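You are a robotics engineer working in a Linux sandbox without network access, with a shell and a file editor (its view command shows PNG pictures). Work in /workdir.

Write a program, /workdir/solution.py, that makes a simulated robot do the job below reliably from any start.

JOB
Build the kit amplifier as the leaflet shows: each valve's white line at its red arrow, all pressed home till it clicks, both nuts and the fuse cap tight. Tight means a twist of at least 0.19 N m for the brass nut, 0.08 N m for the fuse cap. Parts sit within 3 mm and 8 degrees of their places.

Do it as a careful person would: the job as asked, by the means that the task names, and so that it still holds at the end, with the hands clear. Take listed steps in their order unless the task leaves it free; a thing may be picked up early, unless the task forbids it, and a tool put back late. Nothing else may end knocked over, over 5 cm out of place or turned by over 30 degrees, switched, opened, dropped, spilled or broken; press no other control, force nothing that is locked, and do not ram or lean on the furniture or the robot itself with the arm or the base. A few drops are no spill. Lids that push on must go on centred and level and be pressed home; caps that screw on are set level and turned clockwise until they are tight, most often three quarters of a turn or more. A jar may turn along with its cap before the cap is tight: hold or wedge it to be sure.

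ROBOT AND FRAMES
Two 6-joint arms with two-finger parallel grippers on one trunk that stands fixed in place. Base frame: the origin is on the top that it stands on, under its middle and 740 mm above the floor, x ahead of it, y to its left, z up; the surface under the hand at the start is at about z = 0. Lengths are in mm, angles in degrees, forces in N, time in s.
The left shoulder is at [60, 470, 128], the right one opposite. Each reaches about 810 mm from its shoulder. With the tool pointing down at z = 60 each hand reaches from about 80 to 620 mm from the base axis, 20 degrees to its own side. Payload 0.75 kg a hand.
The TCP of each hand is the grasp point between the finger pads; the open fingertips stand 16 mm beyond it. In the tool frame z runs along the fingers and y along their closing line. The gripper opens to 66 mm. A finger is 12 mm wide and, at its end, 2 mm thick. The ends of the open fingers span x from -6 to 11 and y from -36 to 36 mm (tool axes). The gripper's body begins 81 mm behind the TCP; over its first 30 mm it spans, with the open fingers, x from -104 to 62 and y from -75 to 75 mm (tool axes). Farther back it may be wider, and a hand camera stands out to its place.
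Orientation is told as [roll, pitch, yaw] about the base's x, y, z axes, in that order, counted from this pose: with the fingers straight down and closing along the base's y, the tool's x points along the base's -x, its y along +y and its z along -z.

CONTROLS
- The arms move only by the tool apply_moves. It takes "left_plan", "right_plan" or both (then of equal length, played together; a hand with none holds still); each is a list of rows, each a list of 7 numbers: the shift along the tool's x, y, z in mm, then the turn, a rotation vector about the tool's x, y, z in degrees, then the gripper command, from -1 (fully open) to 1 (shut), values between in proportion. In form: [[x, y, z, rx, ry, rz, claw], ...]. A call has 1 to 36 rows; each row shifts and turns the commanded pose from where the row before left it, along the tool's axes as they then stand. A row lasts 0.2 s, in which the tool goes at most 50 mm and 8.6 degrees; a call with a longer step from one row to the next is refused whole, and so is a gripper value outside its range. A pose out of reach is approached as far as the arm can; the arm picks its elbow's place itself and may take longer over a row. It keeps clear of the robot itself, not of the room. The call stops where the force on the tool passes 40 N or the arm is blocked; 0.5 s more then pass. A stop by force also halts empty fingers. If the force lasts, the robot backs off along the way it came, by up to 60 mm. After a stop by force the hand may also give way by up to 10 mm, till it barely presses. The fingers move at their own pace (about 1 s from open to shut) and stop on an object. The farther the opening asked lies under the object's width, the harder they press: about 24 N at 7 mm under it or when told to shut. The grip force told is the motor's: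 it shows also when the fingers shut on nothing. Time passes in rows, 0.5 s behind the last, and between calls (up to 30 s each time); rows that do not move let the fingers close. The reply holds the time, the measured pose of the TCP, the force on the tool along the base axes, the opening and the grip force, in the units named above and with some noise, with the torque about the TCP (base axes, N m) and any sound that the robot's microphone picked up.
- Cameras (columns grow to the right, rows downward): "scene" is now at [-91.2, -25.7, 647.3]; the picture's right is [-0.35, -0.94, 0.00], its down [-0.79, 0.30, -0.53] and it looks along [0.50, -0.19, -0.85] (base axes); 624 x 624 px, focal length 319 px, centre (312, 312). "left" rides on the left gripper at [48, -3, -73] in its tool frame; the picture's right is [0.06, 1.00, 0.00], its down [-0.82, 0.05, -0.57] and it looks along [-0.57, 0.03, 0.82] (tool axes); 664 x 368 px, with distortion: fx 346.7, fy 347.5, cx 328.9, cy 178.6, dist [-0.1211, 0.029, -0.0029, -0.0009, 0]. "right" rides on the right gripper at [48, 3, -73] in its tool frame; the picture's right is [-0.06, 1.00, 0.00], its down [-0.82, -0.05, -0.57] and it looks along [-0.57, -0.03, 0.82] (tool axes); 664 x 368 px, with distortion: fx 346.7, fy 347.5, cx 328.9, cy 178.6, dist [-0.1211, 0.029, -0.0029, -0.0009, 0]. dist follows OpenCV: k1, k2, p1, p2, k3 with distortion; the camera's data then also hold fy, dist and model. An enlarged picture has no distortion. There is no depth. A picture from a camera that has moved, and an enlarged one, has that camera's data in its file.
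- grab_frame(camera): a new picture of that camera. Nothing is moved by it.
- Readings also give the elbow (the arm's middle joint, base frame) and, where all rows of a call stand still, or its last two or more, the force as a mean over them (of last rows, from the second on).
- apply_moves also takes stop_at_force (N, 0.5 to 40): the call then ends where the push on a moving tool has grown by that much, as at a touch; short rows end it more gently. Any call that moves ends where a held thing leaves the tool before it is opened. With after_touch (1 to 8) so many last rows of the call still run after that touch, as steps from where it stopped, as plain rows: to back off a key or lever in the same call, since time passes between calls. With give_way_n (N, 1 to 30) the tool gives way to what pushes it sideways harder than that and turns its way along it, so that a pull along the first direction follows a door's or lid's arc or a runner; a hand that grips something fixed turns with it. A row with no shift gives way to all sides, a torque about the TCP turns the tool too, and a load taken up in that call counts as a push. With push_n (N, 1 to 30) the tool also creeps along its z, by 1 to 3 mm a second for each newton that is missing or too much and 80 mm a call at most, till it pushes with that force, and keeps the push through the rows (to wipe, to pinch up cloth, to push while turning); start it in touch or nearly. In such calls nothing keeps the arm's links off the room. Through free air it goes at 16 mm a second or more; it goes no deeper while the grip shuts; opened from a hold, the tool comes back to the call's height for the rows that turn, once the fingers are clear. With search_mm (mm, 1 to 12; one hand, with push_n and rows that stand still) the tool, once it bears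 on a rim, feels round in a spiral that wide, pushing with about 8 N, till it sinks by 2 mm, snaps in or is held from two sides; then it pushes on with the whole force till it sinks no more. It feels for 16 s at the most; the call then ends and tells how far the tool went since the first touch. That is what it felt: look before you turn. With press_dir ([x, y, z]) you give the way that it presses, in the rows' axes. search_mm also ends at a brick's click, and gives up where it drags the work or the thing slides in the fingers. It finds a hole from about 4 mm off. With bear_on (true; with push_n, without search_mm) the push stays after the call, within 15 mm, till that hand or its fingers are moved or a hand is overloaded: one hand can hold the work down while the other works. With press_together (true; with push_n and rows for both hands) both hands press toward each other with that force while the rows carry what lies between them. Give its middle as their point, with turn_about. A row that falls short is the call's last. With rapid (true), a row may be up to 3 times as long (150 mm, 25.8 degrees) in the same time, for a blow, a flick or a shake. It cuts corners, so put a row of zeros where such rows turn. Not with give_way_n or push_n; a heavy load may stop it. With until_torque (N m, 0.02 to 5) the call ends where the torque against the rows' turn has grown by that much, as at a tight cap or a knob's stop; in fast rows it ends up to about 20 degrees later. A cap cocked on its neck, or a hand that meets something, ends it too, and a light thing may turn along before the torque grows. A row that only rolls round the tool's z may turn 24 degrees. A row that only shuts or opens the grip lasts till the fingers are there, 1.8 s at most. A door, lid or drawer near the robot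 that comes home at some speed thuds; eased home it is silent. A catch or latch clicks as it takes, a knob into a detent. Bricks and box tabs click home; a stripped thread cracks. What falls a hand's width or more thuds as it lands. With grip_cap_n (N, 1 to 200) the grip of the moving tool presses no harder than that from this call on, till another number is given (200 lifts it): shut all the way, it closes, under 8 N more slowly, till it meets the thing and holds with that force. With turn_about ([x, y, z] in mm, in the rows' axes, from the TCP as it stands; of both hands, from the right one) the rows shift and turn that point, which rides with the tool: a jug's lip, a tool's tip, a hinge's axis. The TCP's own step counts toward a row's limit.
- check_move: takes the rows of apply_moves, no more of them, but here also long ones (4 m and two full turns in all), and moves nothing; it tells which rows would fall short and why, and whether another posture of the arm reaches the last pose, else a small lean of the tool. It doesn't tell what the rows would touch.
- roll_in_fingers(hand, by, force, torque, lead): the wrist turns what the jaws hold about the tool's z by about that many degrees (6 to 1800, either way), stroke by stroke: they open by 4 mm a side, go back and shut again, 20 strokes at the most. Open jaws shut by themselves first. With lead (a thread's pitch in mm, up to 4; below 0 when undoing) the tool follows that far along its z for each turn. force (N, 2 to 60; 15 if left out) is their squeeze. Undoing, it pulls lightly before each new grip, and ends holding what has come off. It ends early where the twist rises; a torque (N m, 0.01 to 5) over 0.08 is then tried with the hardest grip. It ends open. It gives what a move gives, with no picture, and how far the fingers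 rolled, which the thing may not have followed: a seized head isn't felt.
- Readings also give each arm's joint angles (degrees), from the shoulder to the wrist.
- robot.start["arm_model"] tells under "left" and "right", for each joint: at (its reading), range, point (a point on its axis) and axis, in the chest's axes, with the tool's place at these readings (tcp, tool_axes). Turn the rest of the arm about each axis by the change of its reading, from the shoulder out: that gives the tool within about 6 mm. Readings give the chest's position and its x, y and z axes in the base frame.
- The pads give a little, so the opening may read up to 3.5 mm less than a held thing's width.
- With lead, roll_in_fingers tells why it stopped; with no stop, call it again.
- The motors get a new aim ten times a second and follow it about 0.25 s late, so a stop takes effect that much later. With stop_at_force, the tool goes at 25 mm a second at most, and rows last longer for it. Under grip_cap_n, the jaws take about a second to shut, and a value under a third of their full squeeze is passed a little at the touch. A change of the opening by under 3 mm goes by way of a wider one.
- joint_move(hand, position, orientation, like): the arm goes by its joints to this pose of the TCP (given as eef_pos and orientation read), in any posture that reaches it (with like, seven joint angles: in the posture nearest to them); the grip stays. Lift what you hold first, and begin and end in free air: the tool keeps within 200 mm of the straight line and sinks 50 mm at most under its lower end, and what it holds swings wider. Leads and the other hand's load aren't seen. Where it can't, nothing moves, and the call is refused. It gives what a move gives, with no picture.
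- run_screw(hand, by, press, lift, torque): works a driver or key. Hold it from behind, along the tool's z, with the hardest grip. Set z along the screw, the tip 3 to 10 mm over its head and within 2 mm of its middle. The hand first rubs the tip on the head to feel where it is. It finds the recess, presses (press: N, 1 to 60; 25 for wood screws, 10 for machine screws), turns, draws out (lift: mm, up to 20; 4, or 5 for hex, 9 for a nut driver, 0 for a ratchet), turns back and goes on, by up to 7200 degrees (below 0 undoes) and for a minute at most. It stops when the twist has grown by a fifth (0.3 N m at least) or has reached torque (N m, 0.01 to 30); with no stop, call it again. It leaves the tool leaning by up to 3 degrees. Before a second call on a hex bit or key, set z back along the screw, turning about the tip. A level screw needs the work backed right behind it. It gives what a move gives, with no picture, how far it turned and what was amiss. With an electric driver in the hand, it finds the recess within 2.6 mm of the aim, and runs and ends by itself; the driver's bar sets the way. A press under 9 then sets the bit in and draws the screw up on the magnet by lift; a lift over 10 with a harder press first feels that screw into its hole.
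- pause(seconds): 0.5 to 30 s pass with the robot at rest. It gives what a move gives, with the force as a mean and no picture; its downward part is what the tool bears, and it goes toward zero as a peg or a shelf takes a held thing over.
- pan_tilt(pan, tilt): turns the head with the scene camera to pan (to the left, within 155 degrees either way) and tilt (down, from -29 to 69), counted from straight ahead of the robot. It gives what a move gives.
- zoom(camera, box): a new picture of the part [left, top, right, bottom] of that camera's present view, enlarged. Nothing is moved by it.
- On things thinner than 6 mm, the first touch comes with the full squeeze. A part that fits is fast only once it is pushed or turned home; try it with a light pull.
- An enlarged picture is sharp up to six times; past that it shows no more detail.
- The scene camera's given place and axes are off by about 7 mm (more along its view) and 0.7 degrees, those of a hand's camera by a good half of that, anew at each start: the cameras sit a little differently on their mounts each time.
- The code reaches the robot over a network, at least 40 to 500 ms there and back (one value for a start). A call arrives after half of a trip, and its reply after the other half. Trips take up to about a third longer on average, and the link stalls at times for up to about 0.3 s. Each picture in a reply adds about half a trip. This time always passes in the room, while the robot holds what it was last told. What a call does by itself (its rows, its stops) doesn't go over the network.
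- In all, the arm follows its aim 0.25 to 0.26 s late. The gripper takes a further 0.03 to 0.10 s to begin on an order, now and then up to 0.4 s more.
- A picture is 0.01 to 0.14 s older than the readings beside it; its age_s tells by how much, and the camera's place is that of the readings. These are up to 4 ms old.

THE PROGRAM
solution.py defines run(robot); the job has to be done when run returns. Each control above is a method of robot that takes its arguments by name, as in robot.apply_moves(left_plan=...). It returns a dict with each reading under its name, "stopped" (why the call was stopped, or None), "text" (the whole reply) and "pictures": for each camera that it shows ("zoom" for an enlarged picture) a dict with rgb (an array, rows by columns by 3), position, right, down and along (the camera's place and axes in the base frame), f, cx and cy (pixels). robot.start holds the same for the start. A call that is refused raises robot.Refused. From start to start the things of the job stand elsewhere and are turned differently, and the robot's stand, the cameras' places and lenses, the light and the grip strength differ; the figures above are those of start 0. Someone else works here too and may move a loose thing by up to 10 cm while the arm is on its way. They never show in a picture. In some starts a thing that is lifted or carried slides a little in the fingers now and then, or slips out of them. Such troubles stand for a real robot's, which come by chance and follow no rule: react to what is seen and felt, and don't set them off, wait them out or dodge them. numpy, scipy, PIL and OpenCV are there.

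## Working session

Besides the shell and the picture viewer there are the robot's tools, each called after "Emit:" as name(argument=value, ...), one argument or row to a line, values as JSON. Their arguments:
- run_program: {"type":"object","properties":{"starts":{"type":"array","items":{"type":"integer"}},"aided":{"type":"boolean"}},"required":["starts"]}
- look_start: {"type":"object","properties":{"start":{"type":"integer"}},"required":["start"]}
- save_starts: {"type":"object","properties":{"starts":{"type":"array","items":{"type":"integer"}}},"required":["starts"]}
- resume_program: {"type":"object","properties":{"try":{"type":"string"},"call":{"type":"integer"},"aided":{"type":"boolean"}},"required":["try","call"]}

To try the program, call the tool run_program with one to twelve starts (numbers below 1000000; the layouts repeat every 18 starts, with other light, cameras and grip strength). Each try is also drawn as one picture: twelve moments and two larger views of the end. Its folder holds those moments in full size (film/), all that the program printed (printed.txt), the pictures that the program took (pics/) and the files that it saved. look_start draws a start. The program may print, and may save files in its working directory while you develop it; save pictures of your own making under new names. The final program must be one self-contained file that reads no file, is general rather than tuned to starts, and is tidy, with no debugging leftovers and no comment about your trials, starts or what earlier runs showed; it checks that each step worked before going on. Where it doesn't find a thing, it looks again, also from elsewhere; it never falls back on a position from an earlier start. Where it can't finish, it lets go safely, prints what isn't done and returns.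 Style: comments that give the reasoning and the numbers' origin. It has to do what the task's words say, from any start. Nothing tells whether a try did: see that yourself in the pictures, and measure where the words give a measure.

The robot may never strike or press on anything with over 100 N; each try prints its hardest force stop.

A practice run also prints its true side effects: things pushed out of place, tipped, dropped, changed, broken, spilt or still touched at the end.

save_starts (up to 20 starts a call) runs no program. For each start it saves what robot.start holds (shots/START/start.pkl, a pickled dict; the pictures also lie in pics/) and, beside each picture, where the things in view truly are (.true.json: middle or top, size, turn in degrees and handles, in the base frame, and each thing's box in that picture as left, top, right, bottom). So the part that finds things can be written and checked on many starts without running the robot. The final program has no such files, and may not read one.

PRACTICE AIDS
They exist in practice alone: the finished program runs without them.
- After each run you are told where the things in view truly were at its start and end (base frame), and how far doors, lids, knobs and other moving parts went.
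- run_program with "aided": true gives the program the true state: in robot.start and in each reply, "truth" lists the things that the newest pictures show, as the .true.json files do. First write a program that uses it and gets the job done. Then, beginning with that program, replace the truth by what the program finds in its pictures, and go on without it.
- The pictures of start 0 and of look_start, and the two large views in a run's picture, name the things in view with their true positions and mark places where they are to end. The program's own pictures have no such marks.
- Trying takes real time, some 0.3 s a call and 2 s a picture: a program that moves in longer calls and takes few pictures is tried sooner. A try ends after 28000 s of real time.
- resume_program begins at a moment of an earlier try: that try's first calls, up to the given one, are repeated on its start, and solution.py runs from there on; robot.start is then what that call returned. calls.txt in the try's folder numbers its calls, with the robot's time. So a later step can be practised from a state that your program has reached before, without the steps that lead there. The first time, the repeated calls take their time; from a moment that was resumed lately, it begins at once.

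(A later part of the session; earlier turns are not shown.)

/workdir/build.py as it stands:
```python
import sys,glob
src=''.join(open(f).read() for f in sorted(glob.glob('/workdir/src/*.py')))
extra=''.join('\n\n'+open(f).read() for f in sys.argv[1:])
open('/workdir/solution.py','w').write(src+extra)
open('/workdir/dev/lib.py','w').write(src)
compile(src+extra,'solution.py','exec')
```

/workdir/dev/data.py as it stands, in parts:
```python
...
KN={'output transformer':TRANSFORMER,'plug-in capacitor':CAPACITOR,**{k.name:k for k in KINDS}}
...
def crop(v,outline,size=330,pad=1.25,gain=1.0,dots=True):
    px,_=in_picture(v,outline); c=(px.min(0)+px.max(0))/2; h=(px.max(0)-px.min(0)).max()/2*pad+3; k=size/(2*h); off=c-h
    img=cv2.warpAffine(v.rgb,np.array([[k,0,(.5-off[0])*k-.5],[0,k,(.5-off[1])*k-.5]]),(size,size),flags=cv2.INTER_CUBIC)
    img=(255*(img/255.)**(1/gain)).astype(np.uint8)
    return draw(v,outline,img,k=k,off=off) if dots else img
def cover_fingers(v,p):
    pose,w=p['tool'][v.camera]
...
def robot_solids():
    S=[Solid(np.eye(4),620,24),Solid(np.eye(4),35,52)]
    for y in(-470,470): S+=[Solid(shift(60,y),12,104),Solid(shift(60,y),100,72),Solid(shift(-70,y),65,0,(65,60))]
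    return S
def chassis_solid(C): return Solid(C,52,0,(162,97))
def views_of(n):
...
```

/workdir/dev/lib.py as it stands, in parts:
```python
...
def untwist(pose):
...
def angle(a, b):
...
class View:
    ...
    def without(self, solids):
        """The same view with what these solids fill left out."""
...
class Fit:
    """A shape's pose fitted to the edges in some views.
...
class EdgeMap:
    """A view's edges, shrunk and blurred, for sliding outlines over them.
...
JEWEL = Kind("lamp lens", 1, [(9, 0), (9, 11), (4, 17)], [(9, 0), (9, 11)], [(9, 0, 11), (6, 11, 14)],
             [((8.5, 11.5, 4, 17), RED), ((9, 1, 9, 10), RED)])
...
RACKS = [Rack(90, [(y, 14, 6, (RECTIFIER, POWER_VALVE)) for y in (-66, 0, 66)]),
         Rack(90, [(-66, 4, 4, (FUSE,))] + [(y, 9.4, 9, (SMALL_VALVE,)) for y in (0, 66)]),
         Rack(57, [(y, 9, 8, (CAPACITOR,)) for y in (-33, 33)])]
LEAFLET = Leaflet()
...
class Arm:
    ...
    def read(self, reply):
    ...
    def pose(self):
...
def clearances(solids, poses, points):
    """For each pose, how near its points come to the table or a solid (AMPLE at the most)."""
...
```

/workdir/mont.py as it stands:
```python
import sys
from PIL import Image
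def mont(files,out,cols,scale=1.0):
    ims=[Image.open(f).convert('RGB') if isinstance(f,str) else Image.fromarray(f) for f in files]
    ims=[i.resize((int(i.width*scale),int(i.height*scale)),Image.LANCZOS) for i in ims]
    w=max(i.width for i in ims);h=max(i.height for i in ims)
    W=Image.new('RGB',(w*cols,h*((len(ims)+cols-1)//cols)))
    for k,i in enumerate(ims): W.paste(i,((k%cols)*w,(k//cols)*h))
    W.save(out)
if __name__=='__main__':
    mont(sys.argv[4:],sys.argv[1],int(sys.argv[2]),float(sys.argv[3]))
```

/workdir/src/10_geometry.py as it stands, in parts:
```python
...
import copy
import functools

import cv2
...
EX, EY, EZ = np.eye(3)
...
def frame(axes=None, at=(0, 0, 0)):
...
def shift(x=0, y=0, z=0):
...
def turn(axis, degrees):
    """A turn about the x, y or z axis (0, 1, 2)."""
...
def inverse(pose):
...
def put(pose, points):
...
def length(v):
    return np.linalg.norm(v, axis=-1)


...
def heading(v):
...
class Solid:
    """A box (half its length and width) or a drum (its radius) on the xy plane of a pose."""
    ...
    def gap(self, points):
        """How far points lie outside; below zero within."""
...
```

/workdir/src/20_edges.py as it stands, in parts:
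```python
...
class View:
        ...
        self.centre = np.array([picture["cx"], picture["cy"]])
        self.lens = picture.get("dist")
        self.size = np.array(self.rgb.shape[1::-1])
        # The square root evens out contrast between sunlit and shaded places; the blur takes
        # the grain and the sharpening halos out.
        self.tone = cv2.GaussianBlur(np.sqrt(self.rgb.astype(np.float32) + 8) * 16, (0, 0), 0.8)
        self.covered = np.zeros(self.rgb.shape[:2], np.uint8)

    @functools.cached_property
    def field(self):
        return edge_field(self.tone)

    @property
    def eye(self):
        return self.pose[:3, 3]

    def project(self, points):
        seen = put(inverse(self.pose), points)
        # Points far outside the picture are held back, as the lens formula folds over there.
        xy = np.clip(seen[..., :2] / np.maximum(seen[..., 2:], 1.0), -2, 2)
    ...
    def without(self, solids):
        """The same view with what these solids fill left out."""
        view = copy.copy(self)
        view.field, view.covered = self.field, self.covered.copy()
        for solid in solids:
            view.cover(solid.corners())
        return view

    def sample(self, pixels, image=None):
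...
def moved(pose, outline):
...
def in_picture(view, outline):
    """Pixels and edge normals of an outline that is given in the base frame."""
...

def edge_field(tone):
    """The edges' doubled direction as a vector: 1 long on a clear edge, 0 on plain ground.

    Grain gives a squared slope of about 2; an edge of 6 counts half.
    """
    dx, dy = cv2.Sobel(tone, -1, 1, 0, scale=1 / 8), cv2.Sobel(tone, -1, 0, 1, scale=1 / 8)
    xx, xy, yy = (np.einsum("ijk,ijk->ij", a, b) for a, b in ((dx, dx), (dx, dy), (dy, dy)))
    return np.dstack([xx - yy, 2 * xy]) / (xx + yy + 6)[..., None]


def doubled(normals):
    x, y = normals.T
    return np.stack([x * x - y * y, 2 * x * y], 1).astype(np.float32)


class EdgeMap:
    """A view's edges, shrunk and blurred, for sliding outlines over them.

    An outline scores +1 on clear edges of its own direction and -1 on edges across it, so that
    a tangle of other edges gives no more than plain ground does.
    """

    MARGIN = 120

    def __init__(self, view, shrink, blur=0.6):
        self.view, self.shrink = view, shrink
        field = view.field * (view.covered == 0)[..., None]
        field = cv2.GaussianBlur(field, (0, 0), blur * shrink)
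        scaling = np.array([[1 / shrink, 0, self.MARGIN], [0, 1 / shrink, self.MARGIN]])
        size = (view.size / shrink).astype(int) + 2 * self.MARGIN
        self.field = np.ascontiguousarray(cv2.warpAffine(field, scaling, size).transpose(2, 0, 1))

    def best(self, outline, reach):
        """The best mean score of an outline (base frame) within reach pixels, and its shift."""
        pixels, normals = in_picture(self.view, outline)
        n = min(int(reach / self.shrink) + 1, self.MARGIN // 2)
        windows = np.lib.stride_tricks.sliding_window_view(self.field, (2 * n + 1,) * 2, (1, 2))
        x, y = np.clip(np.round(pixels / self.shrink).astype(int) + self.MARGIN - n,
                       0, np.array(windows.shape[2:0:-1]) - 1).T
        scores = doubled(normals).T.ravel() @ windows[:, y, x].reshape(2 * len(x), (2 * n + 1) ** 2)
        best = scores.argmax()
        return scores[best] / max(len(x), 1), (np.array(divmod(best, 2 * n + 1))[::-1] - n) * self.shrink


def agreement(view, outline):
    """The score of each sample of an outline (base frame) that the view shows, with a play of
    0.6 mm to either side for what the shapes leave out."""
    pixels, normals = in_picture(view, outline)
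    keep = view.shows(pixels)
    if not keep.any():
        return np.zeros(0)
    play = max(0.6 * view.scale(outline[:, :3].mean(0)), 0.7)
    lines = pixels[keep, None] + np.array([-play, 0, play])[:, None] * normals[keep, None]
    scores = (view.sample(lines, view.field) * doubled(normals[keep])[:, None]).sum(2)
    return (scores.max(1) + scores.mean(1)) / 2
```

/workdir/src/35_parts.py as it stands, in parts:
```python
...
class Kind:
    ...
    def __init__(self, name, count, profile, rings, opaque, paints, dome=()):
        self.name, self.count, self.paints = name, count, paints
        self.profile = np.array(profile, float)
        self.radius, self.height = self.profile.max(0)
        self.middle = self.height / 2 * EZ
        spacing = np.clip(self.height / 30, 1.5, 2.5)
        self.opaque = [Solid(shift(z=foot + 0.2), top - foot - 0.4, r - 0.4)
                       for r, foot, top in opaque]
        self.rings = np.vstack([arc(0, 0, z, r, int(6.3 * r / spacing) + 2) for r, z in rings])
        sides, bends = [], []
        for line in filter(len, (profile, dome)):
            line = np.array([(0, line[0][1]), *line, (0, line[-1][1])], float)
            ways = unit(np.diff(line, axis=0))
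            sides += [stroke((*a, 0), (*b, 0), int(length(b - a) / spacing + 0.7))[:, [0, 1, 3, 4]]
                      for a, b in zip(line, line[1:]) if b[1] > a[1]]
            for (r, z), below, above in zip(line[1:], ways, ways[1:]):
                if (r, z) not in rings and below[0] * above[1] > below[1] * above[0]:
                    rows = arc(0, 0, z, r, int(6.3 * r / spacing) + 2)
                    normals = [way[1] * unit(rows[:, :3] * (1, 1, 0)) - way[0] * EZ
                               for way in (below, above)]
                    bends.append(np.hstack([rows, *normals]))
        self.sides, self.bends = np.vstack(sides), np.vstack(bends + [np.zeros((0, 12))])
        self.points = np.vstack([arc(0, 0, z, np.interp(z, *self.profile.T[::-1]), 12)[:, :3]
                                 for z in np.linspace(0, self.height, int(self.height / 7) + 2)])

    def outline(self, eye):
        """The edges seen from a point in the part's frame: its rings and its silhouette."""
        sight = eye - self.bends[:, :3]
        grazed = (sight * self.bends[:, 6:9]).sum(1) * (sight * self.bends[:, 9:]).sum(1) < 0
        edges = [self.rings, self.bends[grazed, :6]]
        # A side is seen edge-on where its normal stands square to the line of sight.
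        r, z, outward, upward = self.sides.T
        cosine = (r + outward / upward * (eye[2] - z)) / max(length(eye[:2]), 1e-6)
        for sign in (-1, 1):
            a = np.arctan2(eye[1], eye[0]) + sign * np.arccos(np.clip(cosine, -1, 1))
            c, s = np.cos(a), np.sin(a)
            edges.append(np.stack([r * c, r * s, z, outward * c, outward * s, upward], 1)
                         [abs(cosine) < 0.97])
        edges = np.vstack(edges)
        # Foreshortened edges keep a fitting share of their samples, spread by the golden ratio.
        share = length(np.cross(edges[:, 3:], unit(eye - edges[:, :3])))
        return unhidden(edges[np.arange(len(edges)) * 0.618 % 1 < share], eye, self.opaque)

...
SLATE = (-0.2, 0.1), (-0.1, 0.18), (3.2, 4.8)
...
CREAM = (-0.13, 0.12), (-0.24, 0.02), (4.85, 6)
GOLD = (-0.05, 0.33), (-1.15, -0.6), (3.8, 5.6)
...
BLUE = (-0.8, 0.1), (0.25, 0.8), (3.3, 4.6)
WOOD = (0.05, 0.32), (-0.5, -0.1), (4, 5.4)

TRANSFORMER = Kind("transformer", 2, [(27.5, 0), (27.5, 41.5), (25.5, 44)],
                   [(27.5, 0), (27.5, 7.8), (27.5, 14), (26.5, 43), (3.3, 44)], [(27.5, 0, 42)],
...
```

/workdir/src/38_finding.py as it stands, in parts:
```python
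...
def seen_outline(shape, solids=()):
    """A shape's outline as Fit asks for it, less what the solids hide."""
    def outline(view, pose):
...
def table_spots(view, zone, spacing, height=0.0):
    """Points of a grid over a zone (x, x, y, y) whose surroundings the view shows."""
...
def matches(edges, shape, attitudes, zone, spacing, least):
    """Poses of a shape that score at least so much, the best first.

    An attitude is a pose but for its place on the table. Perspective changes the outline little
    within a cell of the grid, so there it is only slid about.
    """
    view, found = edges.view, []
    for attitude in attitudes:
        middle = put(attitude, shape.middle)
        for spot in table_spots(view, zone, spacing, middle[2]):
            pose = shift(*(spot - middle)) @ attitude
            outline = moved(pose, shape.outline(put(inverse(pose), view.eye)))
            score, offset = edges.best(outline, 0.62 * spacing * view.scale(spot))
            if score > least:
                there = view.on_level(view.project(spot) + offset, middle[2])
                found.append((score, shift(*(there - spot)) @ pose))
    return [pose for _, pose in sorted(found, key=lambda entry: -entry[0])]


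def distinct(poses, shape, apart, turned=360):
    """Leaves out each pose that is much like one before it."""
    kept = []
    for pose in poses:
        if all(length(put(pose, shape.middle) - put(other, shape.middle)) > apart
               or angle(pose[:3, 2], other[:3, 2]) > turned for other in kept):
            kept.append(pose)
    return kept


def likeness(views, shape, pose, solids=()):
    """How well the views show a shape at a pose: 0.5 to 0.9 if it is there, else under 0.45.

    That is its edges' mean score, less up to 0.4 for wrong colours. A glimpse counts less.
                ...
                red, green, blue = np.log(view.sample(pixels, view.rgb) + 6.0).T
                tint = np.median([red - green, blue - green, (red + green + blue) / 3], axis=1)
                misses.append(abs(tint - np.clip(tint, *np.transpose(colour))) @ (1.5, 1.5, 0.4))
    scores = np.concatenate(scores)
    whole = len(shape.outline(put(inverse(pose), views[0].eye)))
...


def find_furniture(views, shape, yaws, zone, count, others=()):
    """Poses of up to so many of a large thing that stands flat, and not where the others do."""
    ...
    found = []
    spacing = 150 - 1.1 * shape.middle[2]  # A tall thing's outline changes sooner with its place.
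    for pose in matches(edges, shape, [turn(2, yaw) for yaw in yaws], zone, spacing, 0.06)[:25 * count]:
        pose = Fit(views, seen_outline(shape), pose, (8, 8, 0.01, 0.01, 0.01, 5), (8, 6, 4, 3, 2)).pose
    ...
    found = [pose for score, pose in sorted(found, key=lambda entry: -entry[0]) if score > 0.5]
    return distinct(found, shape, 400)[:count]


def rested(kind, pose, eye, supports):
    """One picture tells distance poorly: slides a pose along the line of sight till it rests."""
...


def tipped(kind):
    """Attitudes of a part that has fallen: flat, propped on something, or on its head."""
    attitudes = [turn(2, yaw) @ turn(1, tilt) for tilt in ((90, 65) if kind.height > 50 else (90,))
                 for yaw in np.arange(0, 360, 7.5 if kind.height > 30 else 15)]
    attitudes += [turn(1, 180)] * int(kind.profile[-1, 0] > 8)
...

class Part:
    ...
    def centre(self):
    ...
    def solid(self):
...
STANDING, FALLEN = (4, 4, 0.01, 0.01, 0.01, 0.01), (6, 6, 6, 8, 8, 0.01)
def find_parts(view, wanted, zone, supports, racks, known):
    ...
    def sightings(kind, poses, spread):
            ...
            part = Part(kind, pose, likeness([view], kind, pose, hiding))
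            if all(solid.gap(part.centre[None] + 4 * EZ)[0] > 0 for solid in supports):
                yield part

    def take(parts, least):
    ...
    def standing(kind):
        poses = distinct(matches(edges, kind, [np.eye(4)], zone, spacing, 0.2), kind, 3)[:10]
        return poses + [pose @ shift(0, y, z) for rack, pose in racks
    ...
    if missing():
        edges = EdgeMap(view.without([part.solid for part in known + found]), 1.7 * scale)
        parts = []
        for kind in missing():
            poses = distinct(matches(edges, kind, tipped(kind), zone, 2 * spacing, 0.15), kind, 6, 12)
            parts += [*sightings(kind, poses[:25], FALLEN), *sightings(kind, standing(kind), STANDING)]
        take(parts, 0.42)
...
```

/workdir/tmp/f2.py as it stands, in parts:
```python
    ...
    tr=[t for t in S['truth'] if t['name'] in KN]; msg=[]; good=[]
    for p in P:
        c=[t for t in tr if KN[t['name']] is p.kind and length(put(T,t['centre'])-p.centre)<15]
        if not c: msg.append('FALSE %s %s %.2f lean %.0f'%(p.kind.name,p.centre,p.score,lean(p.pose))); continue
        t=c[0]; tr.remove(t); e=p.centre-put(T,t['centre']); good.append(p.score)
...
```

```bash
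cd /workdir && pkill -f f2.py; python3 - <<'E'
s=open('dev/data.py').read()
s=s.replace("S=[Solid(np.eye(4),620,24),Solid(np.eye(4),35,52)]","S=[Solid(np.eye(4),35,52)]")
open('dev/data.py','w').write(s)
s=open('src/38_finding.py').read()
s=s.replace('''                tint = np.median([red - green, blue - green, (red + green + blue) / 3], axis=1)
                misses.append(abs(tint - np.clip(tint, *np.transpose(colour))) @ (1.5, 1.5, 0.4))
''','''                tints = np.stack([red - green, blue - green, (red + green + blue) / 3], 1)
                off = abs(tints - np.clip(tints, *np.transpose(colour))) @ (1.5, 1.5, 0.4)
                misses.append(np.median(off))
                if colour in PLAIN:
                    misses.append(max(np.median(view.sample(pixels, view.slopes)) - 3, 0) / 15)
''')
s=s.replace('''            if all(solid.gap(part.centre[None] + 4 * EZ)[0] > 0 for solid in supports):
                yield part
''','''            if pose[2, 3] > 3 and spread is STANDING or clearances(supports, [pose], kind.points) > -3:
                yield part
''')
s=s.replace('''    for attitude in attitudes:
        middle = put(attitude, shape.middle)
        for spot in table_spots(view, zone, spacing, middle[2]):
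            pose''','''    cells = table_spots(view, zone, spacing, put(attitudes[0], shape.middle)[2])
    cells = [cell for cell in cells if edges.busy(cell, 0.6 * spacing + 10)]
    for attitude in attitudes:
        middle = put(attitude, shape.middle)
        for cell in cells:
            spot = np.array([*cell[:2], middle[2]])
            pose''')
open('src/38_finding.py','w').write(s)
s=open('src/20_edges.py').read()
a=s.index('def edge_field'); b=s.index('def doubled')
s=s[:a]+s[b:]
s=s.replace('''    @functools.cached_property
    def field(self):
        return edge_field(self.tone)
''','''        dx, dy = (cv2.Sobel(self.tone, -1, *order, scale=1 / 8) for order in ((1, 0), (0, 1)))
        xx, xy, yy = (np.einsum("ijk,ijk->ij", a, b) for a, b in ((dx, dx), (dx, dy), (dy, dy)))
        self.slopes = np.sqrt(xx + yy)
        # The edges' doubled direction as a vector: 1 long on a clear edge, 0 on plain ground.
        # Grain gives a squared slope of about 2; an edge of 6 counts half.
        self.field = np.dstack([xx - yy, 2 * xy]) / (xx + yy + 6)[..., None]
''').replace("np.uint8)\n\n        dx, dy","np.uint8)\n        dx, dy").replace("view.field, view.covered = self.field, self.covered.copy()","view.covered = self.covered.copy()")
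s=s.replace('''    def best(self, outline, reach):
        """The best mean''','''    def busy(self, point, half):
        """Whether there are clear edges of all directions round a point: more than a line gives."""
        scale = self.view.scale(point) / self.shrink
        x, y = self.view.project(point) / self.shrink + self.MARGIN
        reach = half * scale
        window = self.field[:, max(int(y - reach), 0):int(max(y + reach, 0)),
                            max(int(x - reach), 0):int(max(x + reach, 0))]
        clear = window[:, window[0] ** 2 + window[1] ** 2 > 0.16]
        return (np.minimum(np.maximum(clear, 0).sum(1), np.maximum(-clear, 0).sum(1)).min()
                > 4 * scale)

    def best(self, outline, reach):
        """The best mean''')
open('src/20_edges.py','w').write(s)
s=open('src/10_geometry.py').read()
s=s.replace('import functools\n','')
open('src/10_geometry.py','w').write(s)
s=open('src/35_parts.py').read()
s=s.replace('''(4, 5.4)
''','''(4, 5.4)
PLAIN = SLATE, CREAM, GOLD, BLUE
''',1)
open('src/35_parts.py','w').write(s)
s=open('src/38_finding.py').read()
s=s.replace("spacing = 150 - 1.1 * shape.middle[2]","spacing = 100 - 0.5 * shape.middle[2]").replace("[:25 * count]","[:40 * count]")
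open('src/38_finding.py','w').write(s)
E
python3 build.py; python3 tmp/f1.py > tmp/o1 & python3 -m cProfile -s cumtime tmp/f2.py 23 | head -40 | cut -c1-400; wait; cut -c1-200 tmp/o1
```

```text
23 17 120s capacitor e[ 2.1 -1.1  0. ] lean 0/0 0.92 | pointer knob e[ 3.3 -0.2 -0.6] lean 0/0 0.91 | transformer e[ 2.2 -1.3  0. ] lean 0/0 0.89 | pointer knob e[ 2.8  1.1 -0.6] lean 0/0 0.89 | valve shield e[-3.7 -0.   0. ] lean 0/0 0.88 | transformer e[ 2.6 -0.2  0. ] lean 0/0 0.88 | capacitor e[ 2.2 -0.3  0. ] lean 0/0 0.87 | valve shield e[-1.8  1.3  0.1] lean 0/0 0.85 | brass nut e[ 2.6  2.2
         17474260 function calls (17458945 primitive calls) in 121.753 seconds

   Ordered by: cumulative time

   ncalls  tottime  percall  cumtime  percall filename:lineno(function)
    389/1    0.006    0.000  121.755  121.755 {built-in method builtins.exec}
        1    0.001    0.001  121.755  121.755 f2.py:1(<module>)
        1    0.003    0.003  120.342  120.342 lib.py:772(find_parts)
       15    1.202    0.080   95.673    6.378 lib.py:666(matches)
    15204   28.216    0.002   62.129    0.004 lib.py:347(best)
    16314    4.304    0.000   29.892    0.002 lib.py:498(outline)
    17783   25.546    0.001   25.546    0.001 {method 'reshape' of 'numpy.ndarray' objects}
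    18161    1.754    0.000   20.563    0.001 lib.py:132(unhidden)
    88468    7.388    0.000   18.809    0.000 lib.py:118(hides)
       15    0.020    0.001   16.441    1.096 lib.py:688(distinct)
     3191    0.190    0.000   16.417    0.005 {built-in method builtins.all}
   539267    1.667    0.000   16.230    0.000 lib.py:692(<genexpr>)
   697503    1.404    0.000   12.466    0.000 lib.py:62(length)
       13    0.001    0.000   11.312    0.870 lib.py:799(standing)
   697503    6.023    0.000   10.897    0.000 _linalg.py:2623(norm)
  1328468    9.984    0.000   10.547    0.000 lib.py:54(put)
  1117371    8.784    0.000    8.784    0.000 {method 'reduce' of 'numpy.ufunc' objects}
      192    0.040    0.000    7.993    0.042 lib.py:779(sightings)
      185    0.198    0.001    4.556    0.025 lib.py:280(__init__)
    16129    0.499    0.000    4.401    0.000 lib.py:248(in_picture)
    42498    1.183    0.000    3.714    0.000 lib.py:174(project)
    23352    1.114    0.000    3.482    0.000 numeric.py:1556(cross)
   175959    0.777    0.000    3.157    0.000 fromnumeric.py:2241(clip)
      925    0.021    0.000    3.002    0.003 lib.py:650(outline)
       57    0.006    0.000    2.589    0.045 __init__.py:1(<module>)
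   192715    0.326    0.000    2.535    0.000 fromnumeric.py:51(_wrapfunc)
      185    0.056    0.000    2.367    0.013 lib.py:698(likeness)
   209422    0.287    0.000    2.303    0.000 {method 'sum' of 'numpy.ndarray' objects}
    70056    0.609    0.000    2.059    0.000 numeric.py:1482(moveaxis)
   209422    0.142    0.000    2.016    0.000 _methods.py:49(_sum)
    15204    0.545    0.000    1.992    0.000 _stride_tricks_impl.py:119(sliding_window_view)
   175948    0.257    0.000    1.977    0.000 {method 'clip' of 'numpy.ndarray' objects}
    90454    0.166    0.000    1.926    0.000 {method 'max' of 'numpy.ndarray' objects}
    90454    0.080    0.000    1.760    0.000 _methods.py:41(_amax)
18 L [([488.0, 500.0, 0.0], 0.78), ([515.0, -315.0, -2.0], 0.67)] 7.4 R [([398.0, -506.0, 1.0], 0.89)] R [([313.0, -507.0, 1.0], 0.91)] R [([303.0, 34.0, 1.0], 0.97)] 13.7
19 L [([492.0, 603.0, 0.0], 0.81), ([521.0, -122.0, -2.0], 0.75)] 6.0 R [([398.0, -404.0, 0.0], 0.79)] R [([478.0, -295.0, 0.0], 0.52)] R [([305.0, 135.0, 0.0], 0.99)] 10.4
20 L [([507.0, 704.0, -1.0], 0.71), ([498.0, 62.0, 8.0], 0.67)] 7.7 R [([395.0, -308.0, -0.0], 0.88)] R [([306.0, 266.0, -0.0], 0.59)] R [([309.0, -340.0, -0.0], 0.66)] 12.0
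21 L [([496.0, 702.0, -0.0], 0.81), ([500.0, 54.0, -3.0], 0.66)] 6.2 R [([391.0, -305.0, -0.0], 0.96)] R [([306.0, -305.0, -0.0], 0.83)] R [([304.0, 235.0, -0.0], 0.97)] 12.9
22 L [([452.0, 705.0, 0.0], 0.81), ([460.0, 64.0, 2.0], 0.71)] 7.6 R [([350.0, -303.0, -0.0], 0.83)] R [([265.0, -303.0, -0.0], 0.7)] R [([261.0, 237.0, -0.0], 0.98)] 11.8
23 L [([502.0, 694.0, -1.0], 0.79), ([518.0, -72.0, -2.0], 0.77)] 6.2 R [([389.0, -311.0, -1.0], 0.93)] R [([304.0, -310.0, -1.0], 0.92)] R [([307.0, 230.0, -1.0], 0.98)] 10.5
24 L [([458.0, 651.0, 1.0], 0.69), ([478.0, -81.0, 3.0], 0.68)] 10.1 R [([349.0, -358.0, -0.0], 0.93)] R [([264.0, -358.0, -0.0], 0.85)] R [([263.0, 182.0, -0.0], 0.98)] 15.2
25 L [([494.0, 703.0, 0.0], 0.8), ([504.0, -4.0, 1.0], 0.68)] 7.8 R [([398.0, -304.0, 0.0], 0.78)] R [([313.0, -304.0, 0.0], 0.89)] R [([306.0, 236.0, 0.0], 0.98)] 13.6
26 L [([500.0, 697.0, -0.0], 0.79), ([477.0, -72.0, 0.0], 0.69)] 8.8 R [([398.0, -307.0, -0.0], 0.83)] R [([313.0, -307.0, -0.0], 0.85)] R [([310.0, 233.0, -0.0], 0.99)] 14.0
27 L [([495.0, 648.0, -0.0], 0.76), ([512.0, -103.0, -5.0], 0.71)] 9.2 R [([390.0, -358.0, -0.0], 0.79)] R [([305.0, -357.0, -0.0], 0.71)] R [([303.0, 182.0, -0.0], 0.98)] 14.3
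28 L [([435.0, 655.0, 2.0], 0.73), ([466.0, -161.0, 6.0], 0.72)] 6.1 R [([348.0, -352.0, 1.0], 0.83)] R [([263.0, -353.0, 1.0], 0.85)] R [([251.0, 186.0, 1.0], 0.98)] 11.8
29 L [([511.0, -25.0, 1.0], 0.74), ([500.0, 606.0, 2.0], 0.73)] 7.3 R [([397.0, -404.0, 0.0], 0.72)] R [([312.0, -403.0, 0.0], 0.94)] R [([307.0, 137.0, 0.0], 0.98)] 12.4
30 L [([498.0, 596.0, -0.0], 0.8), ([499.0, -51.0, -4.0], 0.77)] 7.8 R [([399.0, -408.0, -0.0], 0.96)] R [([313.0, -408.0, -0.0], 0.83)] R [([309.0, 132.0, -0.0], 0.98)] 13.6
31 L [([499.0, 707.0, 0.0], 0.78), ([532.0, 2.0, 3.0], 0.66)] 8.7 R [([401.0, -302.0, 0.0], 0.96)] R [([316.0, -302.0, 0.0], 0.82)] R [([310.0, 238.0, 0.0], 0.98)] 14.4
32 L [([491.0, 658.0, 3.0], 0.72), ([488.0, -27.0, 2.0], 0.69)] 8.3 R [([399.0, -351.0, 1.0], 0.81)] R [([315.0, -352.0, 1.0], 0.71)] R [([304.0, 187.0, 1.0], 0.98)] 14.2
33 L [([525.0, 85.0, 3.0], 0.74), ([511.0, 700.0, -0.0], 0.7)] 8.4 R [([397.0, -309.0, -0.0], 0.83)] R [([312.0, -308.0, -0.0], 0.94)] R [([310.0, 232.0, -0.0], 0.96)] 13.3
34 L [([486.0, 704.0, 0.0], 0.81), ([505.0, 111.0, -6.0], 0.71)] 7.5 R [([395.0, -302.0, 0.0], 0.82)] R [([310.0, -303.0, 0.0], 0.94)] R [([301.0, 237.0, 0.0], 0.98)] 12.7
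35 L [([494.0, 700.0, 0.0], 0.8), ([494.0, -29.0, -1.0], 0.67)] 8.6 R [([401.0, -306.0, 0.0], 0.95)] R [([308.0, 201.0, 0.0], 0.64)] R [([316.0, -273.0, 0.0], 0.57)] 13.7
```

```bash
cd /workdir && python3 - <<'E'
s=open('src/20_edges.py').read()
a=s.index('    MARGIN = 120'); b=s.index('def agreement')
s=s[:a]+'''    MARGIN = 120

    def __init__(self, view, shrink, blur=0.6):
        self.view, self.shrink = view, shrink
        field = cv2.GaussianBlur(view.field * (view.covered == 0)[..., None], (0, 0), blur * shrink)
        scaling = np.array([[1 / shrink, 0, self.MARGIN], [0, 1 / shrink, self.MARGIN]])
        field = cv2.warpAffine(field, scaling, (view.size / shrink).astype(int) + 2 * self.MARGIN)
        # Wood grain has a direction all over, which must not pass for an edge.
        field -= cv2.GaussianBlur(field, (0, 0), 4)
        self.field = np.ascontiguousarray(field.transpose(2, 0, 1))

    def busy(self, point, half):
        """Whether there are clear edges of all directions round a point: more than lines give."""
        scale = self.view.scale(point) / self.shrink
        x, y = self.view.project(point) / self.shrink + self.MARGIN
        x0, x1, y0, y1 = np.maximum([x, x, y, y] + half * scale * np.array([-1, 1, -1, 1]), 0).astype(int)
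        slanted = self.field[1, y0:y1, x0:x1]
        return min((slanted > 0.3).sum(), (slanted < -0.3).sum()) > 3 * scale

    def best(self, outline, reach):
        """The best mean score of an outline (base frame) within reach pixels, and its shift."""
        pixels, normals = in_picture(self.view, outline)
        n = min(int(reach / self.shrink) + 1, self.MARGIN // 2)
        side, count = 2 * n + 1, len(pixels)
        windows = np.lib.stride_tricks.sliding_window_view(self.field, (side, side), (1, 2))
        x, y = np.clip(np.round(pixels / self.shrink).astype(int) + self.MARGIN - n,
                       0, np.array(windows.shape[2:0:-1]) - 1).T
        scores = doubled(normals).ravel() @ windows[[0, 1], y[:, None], x[:, None]].reshape(-1, side ** 2)
        row, column = divmod(scores.argmax(), side)
        return scores.max() / max(count, 1), np.array([column - n, row - n]) * self.shrink


'''+s[b:]
open('src/20_edges.py','w').write(s)
s=open('src/10_geometry.py').read()
s=s.replace('''    return np.linalg.norm(v, axis=-1)''','''    return np.sqrt(np.einsum("...i,...i", v, v))''')
open('src/10_geometry.py','w').write(s)
s=open('src/35_parts.py').read()
s=s.replace('''    def outline(self, eye):
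        """The edges seen from a point in the part's frame: its rings and its silhouette."""
''','''    def outline(self, eye):
        """The edges seen from a point in the part's frame. Those from 2 degrees and a tenth of
        the distance away are as good, and the part is round, so each is worked out only once."""
        way = eye - self.middle
        key = round(heading((length(way[:2]), way[2])) / 2), round(10 * np.log(length(way)))
        if key not in self.outlines:
            self.outlines[key] = self.edges_from(
                self.middle + put(turn(1, -2 * key[0]), np.exp(key[1] / 10) * EX))
        return moved(turn(2, heading(way)), self.outlines[key])

    def edges_from(self, eye):
''')
s=s.replace("        self.middle = self.height / 2 * EZ\n","        self.middle, self.outlines = self.height / 2 * EZ, {}\n")
open('src/35_parts.py','w').write(s)
s=open('src/38_finding.py').read()
a=s.index('def distinct'); b=s.index('def likeness')
s=s[:a]+'''def distinct(poses, shape, count, apart, turned=180):
    """The first so many poses, less each that is much like one before it."""
    kept, middles, axes = [], np.zeros((0, 3)), np.zeros((0, 3))
    for pose in poses:
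        middle = put(pose, shape.middle)
        alike = (length(middles - middle) < apart) & (axes @ pose[:3, 2] >= np.cos(np.radians(turned)))
        if len(kept) < count and not alike.any():
            kept.append(pose)
            middles, axes = np.vstack([middles, middle]), np.vstack([axes, pose[:3, 2]])
    return kept


'''+s[b:]
s=s.replace("distinct(found, shape, 400)[:count]","distinct(found, shape, count, 400)")
s=s.replace("distinct(matches(edges, kind, [np.eye(4)], zone, spacing, 0.2), kind, 3)[:10]","distinct(matches(edges, kind, [np.eye(4)], zone, spacing, 0.12), kind, 10, 3)")
s=s.replace("""distinct(matches(edges, kind, tipped(kind), zone, 2 * spacing, 0.15), kind, 6, 12)
            parts += [*sightings(kind, poses[:25], FALLEN)""","""distinct(matches(edges, kind, tipped(kind), zone, 2 * spacing, 0.05), kind, 25, 6, 8)
            parts += [*sightings(kind, poses, FALLEN)""")
s=s.replace("""            outline = moved(pose, shape.outline(put(inverse(pose), view.eye)))
            score, offset = edges.best(outline,""","""            outline = shape.outline(put(inverse(pose), view.eye))
            score, offset = edges.best(moved(pose, outline[::len(outline) // 150 + 1]),""")
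s=s.replace("1.7 * scale)","2.2 * scale)").replace("7.5 if kind.height > 30 else 15","10 if kind.height > 30 else 20")
s=s.replace("zone, spacing, 0.06)[:40 * count]","zone, spacing, 0.03)[:25 * count]").replace("edges.busy(cell, 0.6 * spacing + 10)]","edges.busy(cell, 0.6 * spacing + shape.middle[2])]")
open('src/38_finding.py','w').write(s)
E
python3 build.py; python3 tmp/f1.py > tmp/o1 & python3 -m cProfile -s cumtime tmp/f2.py 23 | head -22 | cut -c1-1400; wait; cut -c1-200 tmp/o1
```

```text
23 16 30s capacitor e[ 2.1 -1.2  0. ] lean 0/0 0.92 | pointer knob e[ 3.3 -0.2 -0.6] lean 0/0 0.92 | pointer knob e[ 2.8  1.2 -0.6] lean 0/0 0.90 | transformer e[ 2.2 -1.2  0. ] lean 0/0 0.89 | transformer e[ 2.6 -0.2  0. ] lean 0/0 0.88 | capacitor e[ 2.2 -0.3  0. ] lean 0/0 0.88 | valve shield e[-3.6 -0.1  0. ] lean 0/0 0.88 | valve shield e[-1.8  1.3  0.1] lean 0/0 0.86 | brass nut e[ 2.7  2.2 -0.4] lean 0/0 0.76 | rectifier valve e[-2.8  0.1  0. ] lean 0/0 0.66 | power valve e[-3.2 -1.4 -0.5] lean 0/0 0.66 | fuse e[-2.6  0.1  0. ] lean 0/0 0.61 | small valve e[-12.6   0.8   7.7] lean 63/90 0.53 | MISS small valve [ 358. -329.   19.] 63 | MISS power valve [ 344. -177.   15.] 91
         5767101 function calls (5751792 primitive calls) in 31.688 seconds

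   Ordered by: cumulative time

   ncalls  tottime  percall  cumtime  percall filename:lineno(function)
    389/1    0.006    0.000   31.689   31.689 {built-in method builtins.exec}
        1    0.002    0.002   31.689   31.689 f2.py:1(<module>)
        1    0.007    0.007   30.187   30.187 lib.py:782(find_parts)
       15    0.824    0.055   23.110    1.541 lib.py:674(matches)
    14440    8.184    0.001   14.838    0.001 lib.py:345(best)
      197    0.040    0.000    6.388    0.032 lib.py:789(sightings)
       13    0.001    0.000    4.880    0.375 lib.py:809(standing)
    15616    0.292    0.000    4.107    0.000 lib.py:497(outline)
      196    0.192    0.001    3.541    0.018 lib.py:280(__init__)
    47403    1.081    0.000    3.448    0.000 lib.py:174(project)
    15420    0.400    0.000    3.385    0.000 lib.py:248(in_picture)
     3003    0.320    0.000    3.332    0.001 lib.py:132(unhidden)
    21514    1.288    0.000    3.012    0.000 lib.py:118(hides)
       57    0.005    0.000    2.081    0.037 __init__.py:1(<module>)
   151720    1.785    0.000    1.876    0.000 lib.py:54(put)
      980    0.015    0.000    1.863    0.002 lib.py:658(outline)
18 L [([489.0, 501.0, 0.0], 0.76), ([515.0, -315.0, -2.0], 0.67)] 4.2 R [([398.0, -506.0, 1.0], 0.89)] R [([313.0, -507.0, 1.0], 0.91)] R [([303.0, 34.0, 1.0], 0.97)] 7.1
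19 L [([521.0, -122.0, -2.0], 0.75)] 4.2 R [([398.0, -404.0, 0.0], 0.79)] R [([313.0, -405.0, 0.0], 0.8)] R [([305.0, 135.0, 0.0], 0.99)] 7.1
20 L [([502.0, 702.0, 1.0], 0.69), ([498.0, 62.0, 8.0], 0.67)] 5.6 R [([395.0, -308.0, -0.0], 0.88)] R [([310.0, -307.0, -0.0], 0.68)] R [([306.0, 233.0, -0.0], 0.98)] 8.5
21 L [([496.0, 702.0, -0.0], 0.81), ([493.0, 48.0, -1.0], 0.73)] 5.6 R [([391.0, -305.0, -0.0], 0.96)] R [([306.0, -305.0, -0.0], 0.83)] R [([304.0, 235.0, -0.0], 0.97)] 8.8
22 L [([460.0, 64.0, 2.0], 0.71)] 7.5 R [([350.0, -303.0, -0.0], 0.83)] R [([264.0, -303.0, 0.0], 0.71)] R [([261.0, 237.0, -0.0], 0.98)] 10.2
23 L [([519.0, -72.0, -2.0], 0.77)] 4.7 R [([389.0, -311.0, -1.0], 0.93)] R [([304.0, -310.0, -1.0], 0.92)] R [([307.0, 230.0, -1.0], 0.98)] 7.5
24 L [([480.0, -81.0, 4.0], 0.65)] 4.8 R [([349.0, -358.0, -0.0], 0.93)] R [([264.0, -358.0, -0.0], 0.85)] R [([263.0, 182.0, -0.0], 0.98)] 8.7
25 L [([498.0, -6.0, 2.0], 0.75)] 3.9 R [([398.0, -304.0, 0.0], 0.78)] R [([313.0, -304.0, 0.0], 0.89)] R [([306.0, 236.0, 0.0], 0.98)] 6.2
26 L [([501.0, 699.0, 1.0], 0.73), ([476.0, -72.0, 0.0], 0.71)] 4.4 R [([398.0, -307.0, -0.0], 0.83)] R [([313.0, -307.0, -0.0], 0.85)] R [([310.0, 233.0, -0.0], 0.99)] 6.9
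27 L [([512.0, -103.0, -5.0], 0.71)] 3.8 R [([390.0, -358.0, -0.0], 0.79)] R [([305.0, -357.0, -0.0], 0.71)] R [([303.0, 182.0, -0.0], 0.98)] 6.2
28 L [([434.0, 653.0, 1.0], 0.74), ([466.0, -161.0, 6.0], 0.73)] 3.9 R [([348.0, -352.0, 1.0], 0.83)] R [([263.0, -353.0, 1.0], 0.85)] R [([251.0, 186.0, 1.0], 0.98)] 6.2
29 L [([511.0, -25.0, 1.0], 0.74)] 3.7 R [([397.0, -404.0, -0.0], 0.72)] R [([312.0, -403.0, 0.0], 0.94)] R [([307.0, 137.0, 0.0], 0.98)] 6.1
30 L [([499.0, -51.0, -4.0], 0.77), ([500.0, 596.0, 1.0], 0.72)] 4.1 R [([399.0, -408.0, -0.0], 0.96)] R [([313.0, -408.0, -0.0], 0.83)] R [([309.0, 132.0, -0.0], 0.98)] 6.5
31 L [([532.0, 2.0, 3.0], 0.66)] 3.6 R [([401.0, -302.0, 0.0], 0.96)] R [([316.0, -302.0, 0.0], 0.82)] R [([310.0, 238.0, 0.0], 0.98)] 5.7
32 L [([491.0, 658.0, 2.0], 0.72), ([489.0, -28.0, 3.0], 0.68)] 3.8 R [([399.0, -351.0, 1.0], 0.81)] R [([315.0, -352.0, 1.0], 0.71)] R [([304.0, 187.0, 1.0], 0.98)] 6.5
33 L [([528.0, 88.0, 1.0], 0.64)] 4.0 R [([397.0, -309.0, -0.0], 0.83)] R [([312.0, -308.0, -0.0], 0.94)] R [([310.0, 232.0, -0.0], 0.96)] 6.5
34 L [([501.0, 114.0, -8.0], 0.75)] 6.0 R [([395.0, -302.0, 0.0], 0.82)] R [([310.0, -303.0, 0.0], 0.94)] R [([301.0, 237.0, 0.0], 0.98)] 9.2
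35 L [([494.0, -29.0, -1.0], 0.67)] 4.0 R [([401.0, -306.0, 0.0], 0.95)] R [([316.0, -306.0, 0.0], 0.71)] R [([308.0, 234.0, 0.0], 0.98)] 6.7
```

```bash
cd /workdir && python3 - <<'E'
s=open('src/38_finding.py').read()
a=s.index('def find_furniture'); b=s.index('def rested')
s=s[:a]+'''def find_furniture(views, shape, yaws, zone, others):
    """The pose of a large thing that stands flat, not where the others do; None if there is none."""
    def best(guesses):
        poses = [Fit(views, seen_outline(shape), guess, (8, 8, 0.01, 0.01, 0.01, 5), (8, 5, 3, 2)).pose
                 for guess in guesses]
        return max(((likeness(views, shape, pose), pose) for pose in poses), key=lambda entry: entry[0])

    edges = EdgeMap(views[0].without(others), max(3 * views[0].scale(300 * EX), 1.5))
    spacing = 100 - 0.5 * shape.middle[2]  # A tall thing's outline changes sooner with its place.
    guesses = matches(edges, shape, [turn(2, yaw) for yaw in yaws], zone, spacing, 0.03)[:20]
    if guesses:
        # Lines that run side by side can hold a fit in the wrong place, so it is shaken once.
        pose = best(guesses)[1]
        score, pose = best([pose @ shift(x) @ turn(2, yaw) for x in (-6, 0, 6) for yaw in (-3, 0, 3)])
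        if score > 0.55:
            return pose
    return None


'''+s[b:]
open('src/38_finding.py','w').write(s)
E
python3 build.py; cat > tmp/f1.py <<'E'
import sys; sys.path[:0]=['dev','tmp']
from data import *
np.set_printoptions(precision=2)
R={}
for n in range(18,36):
    S,v,ov=views_of(n); t=time.time(); so=[chassis_solid(S['chassis'])]; R[n]=dict(L=[],R=[]); print(n,end=' ')
    for k in [LEAFLET,LEAFLET]+RACKS:
        p=find_furniture([ov,v],k,range(-24,25,2),(380,710,-500,930),so) if k is LEAFLET else find_furniture([v],k,range(-6,7,2),(0,600,-650,500),so)
        if p is None: print('NONE'); continue
        R[n]['L' if k is LEAFLET else 'R'].append(p); so.append(k.solid(p)); print(np.round(untwist(p)[[0,1,5]]).astype(int),round(float(likeness([ov,v] if k is LEAFLET else [v],k,p)),2),end=' ')
    print(round(time.time()-t,1))
pickle.dump(R,open('tmp/furn.pkl','wb'))
E
python3 - <<'E'
s=open('tmp/f2.py').read()
s=s.replace("    for p in P:\n","""    pr=[(t['centre'][:2],p.centre[:2]) for p in P for t in tr if KN[t['name']] is p.kind and t['tilt']<5 and length(put(T,t['centre'])-p.centre)<7]
    A,B=(np.array(pr)@(1,1j)).T; k=np.linalg.lstsq(np.c_[A,A*0+1],B,rcond=None)[0]; T=shift(k[1].real,k[1].imag)@turn(2,np.degrees(np.angle(k[0])))
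    for p in P:
""")
s=s.replace("if not c: msg","if not c and p.kind is JEWEL and not any(KN[t['name']] is JEWEL for t in tr) and p.score>.7: continue\n        if not c: msg")
open('tmp/f2.py','w').write(s)
E
python3 tmp/f1.py
```

```text
18 [487 500   1] 0.78 [ 509 -314    0] 0.69 [ 398 -506    1] 0.89 [ 313 -507    1] 0.91 [303  34   1] 0.97 14.1
19 [ 521 -122   -2] 0.75 [492 603   0] 0.81 [ 398 -404    0] 0.79 [ 313 -405    0] 0.8 [305 135   0] 0.99 12.4
20 [494  61   8] 0.71 [497 700   0] 0.78 [ 395 -308    0] 0.88 [ 310 -307    0] 0.68 [306 233   0] 0.98 14.1
21 [492  48  -1] 0.73 [495 702   0] 0.81 [ 391 -305    0] 0.96 [ 306 -305    0] 0.83 [304 235   0] 0.97 12.7
22 [455  66   1] 0.71 NONE
[ 350 -303    0] 0.83 [ 265 -303    0] 0.7 [261 237   0] 0.98 12.0
23 [518 -72  -2] 0.77 [503 694  -1] 0.79 [ 389 -311   -1] 0.93 [ 304 -310   -1] 0.92 [307 230  -1] 0.98 9.3
24 [472 -83   4] 0.7 [456 648   0] 0.74 [ 349 -358    0] 0.93 [ 264 -358    0] 0.85 [263 182   0] 0.98 9.6
25 [498  -6   2] 0.75 [494 701   0] 0.78 [ 398 -304    0] 0.78 [ 313 -304    0] 0.89 [306 236   0] 0.98 12.7
26 [475 -72   0] 0.72 [500 697   0] 0.79 [ 398 -307    0] 0.83 [ 313 -307    0] 0.85 [310 233   0] 0.99 12.6
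27 [ 511 -102   -6] 0.7 [495 648   0] 0.76 [ 390 -358    0] 0.79 [ 305 -357    0] 0.71 [303 182   0] 0.98 9.5
28 [ 466 -161    6] 0.73 [432 654   2] 0.75 [ 348 -352    1] 0.83 [ 263 -353    1] 0.85 [251 186   1] 0.98 8.8
29 [511 -25   1] 0.74 [496 604   0] 0.8 [ 397 -404    0] 0.72 [ 312 -403    0] 0.94 [307 137   0] 0.98 10.1
30 [499 -51  -4] 0.77 [498 596   0] 0.8 [ 399 -408    0] 0.96 [ 313 -408    0] 0.83 [309 132   0] 0.98 10.7
31 [525   0   4] 0.71 [499 707   0] 0.78 [ 401 -302    0] 0.96 [ 316 -302    0] 0.82 [310 238   0] 0.98 11.6
32 [483 -30   4] 0.72 [488 654   1] 0.73 [ 399 -351    1] 0.81 [ 315 -352    1] 0.71 [304 187   1] 0.98 12.7
33 [523  85   3] 0.72 [503 698   0] 0.81 [ 397 -309   -1] 0.83 [ 312 -308    0] 0.94 [310 232   0] 0.96 12.9
34 [501 113  -8] 0.75 [486 704   0] 0.81 [ 395 -302    0] 0.82 [ 310 -303    0] 0.94 [301 237   0] 0.98 12.6
35 [489 -31   1] 0.71 [494 700   0] 0.8 [ 401 -306    0] 0.95 [ 316 -306    0] 0.71 [308 234   0] 0.98 12.8
```

```bash
cd /workdir && (python3 tmp/f2.py 18 19 20 21 22 23 24 25 26 > tmp/o1 2>&1 &  python3 tmp/f2.py 27 28 29 30 31 32 33 34 35 > tmp/o2 2>&1; wait); cat tmp/o1 tmp/o2
```

```text
18 17 18s MISS small valve [ 358. -514.   19.] 63
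19 17 24s valve shield e[ 0.9 -0.1 -0.2] lean 180/0 0.88 | MISS rectifier valve [ 479. -404.   18.] 87
20 16 23s fuse e[-0.5  0.5 -0. ] lean 0/0 0.59 | MISS rectifier valve [ 322. -277.   33.] 82 | MISS small valve [ 249. -389.   11.] 90
21 17 12s MISS small valve [ 356. -199.   10.] 90
22 17 12s pointer knob e[ 1.5  1.4 -0.6] lean 0/0 0.92 | MISS rectifier valve [ 440. -292.   18.] 87
23 16 19s small valve e[-11.5   0.6   7.6] lean 63/90 0.53 | MISS small valve [ 358. -329.   19.] 63 | MISS power valve [ 344. -177.   15.] 91
24 17 13s fuse e[-0.5  0.6 -0. ] lean 0/0 0.59 | MISS small valve [ 308. -379.   19.] 63
25 18 22s FALSE small valve [ 350.8 -260.3   31.3] 0.46 lean 69 | MISS small valve [ 357. -267.   19.] 64
26 18 35s valve shield e[ 0.5 -0.4 -0.1] lean 180/0 0.83 | capacitor e[ 0.5  0.5 -0.3] lean 89/90 0.64 | small valve e[-0.1  0.6 -0.5] lean 0/0 0.58 | fuse e[-0.2  0.3 -0. ] lean 0/0 0.54
27 18 32s valve shield e[ 0.3 -0.3 -0.2] lean 180/0 0.85 | fuse e[-0.2  0.1 -0. ] lean 0/0 0.60 | brass nut e[-0.3  0.2 -0.5] lean 0/0 0.56 | power valve e[ 0.1 -0.4 -0.5] lean 0/0 0.55
28 18 10s valve shield e[-2.2  5.   9. ] lean 180/0 0.84
29 18 13s FALSE fuse cap [ 266.  -342.1   15.1] 0.75 lean 179 | small valve e[ 0.4  0.2 -0.5] lean 0/0 0.60 | FALSE small valve [ 343.4 -436.5   23.8] 0.55 lean 88 | MISS small valve [ 349. -447.   10.] 90 | MISS fuse cap [ 135. -575.   15.] 0
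30 17 20s power valve e[ 0.1 -0.8  0.1] lean 91/91 0.65 | power valve e[ 0.6 -1.3 -0.5] lean 0/0 0.58 | MISS rectifier valve [ 483. -382.   18.] 87
31 18 5s pointer knob e[ 1.8  1.3 -0.6] lean 0/0 0.91 | transformer e[ 2.1 -0.1  0. ] lean 0/0 0.79
32 18 5s 
33 17 30s FALSE pointer knob [ 515.2 -477.6    9.9] 0.62 lean 176 | fuse e[-0.  -0.1  0. ] lean 0/0 0.60 | power valve e[ 1.  -1.4 -0.5] lean 0/0 0.53 | small valve e[-12.1   2.1   6.4] lean 64/90 0.46 | MISS rectifier valve [ 481. -298.   18.] 87 | MISS pointer knob [161. 168.  10.] 0
34 18 13s 
35 18 28s power valve e[ 2.4 -0.7 -0.5] lean 0/0 0.67 | fuse e[ 0.2 -0.7  0. ] lean 0/0 0.59 | small valve e[-0.1  0.1  0.5] lean 0/0 0.59
```

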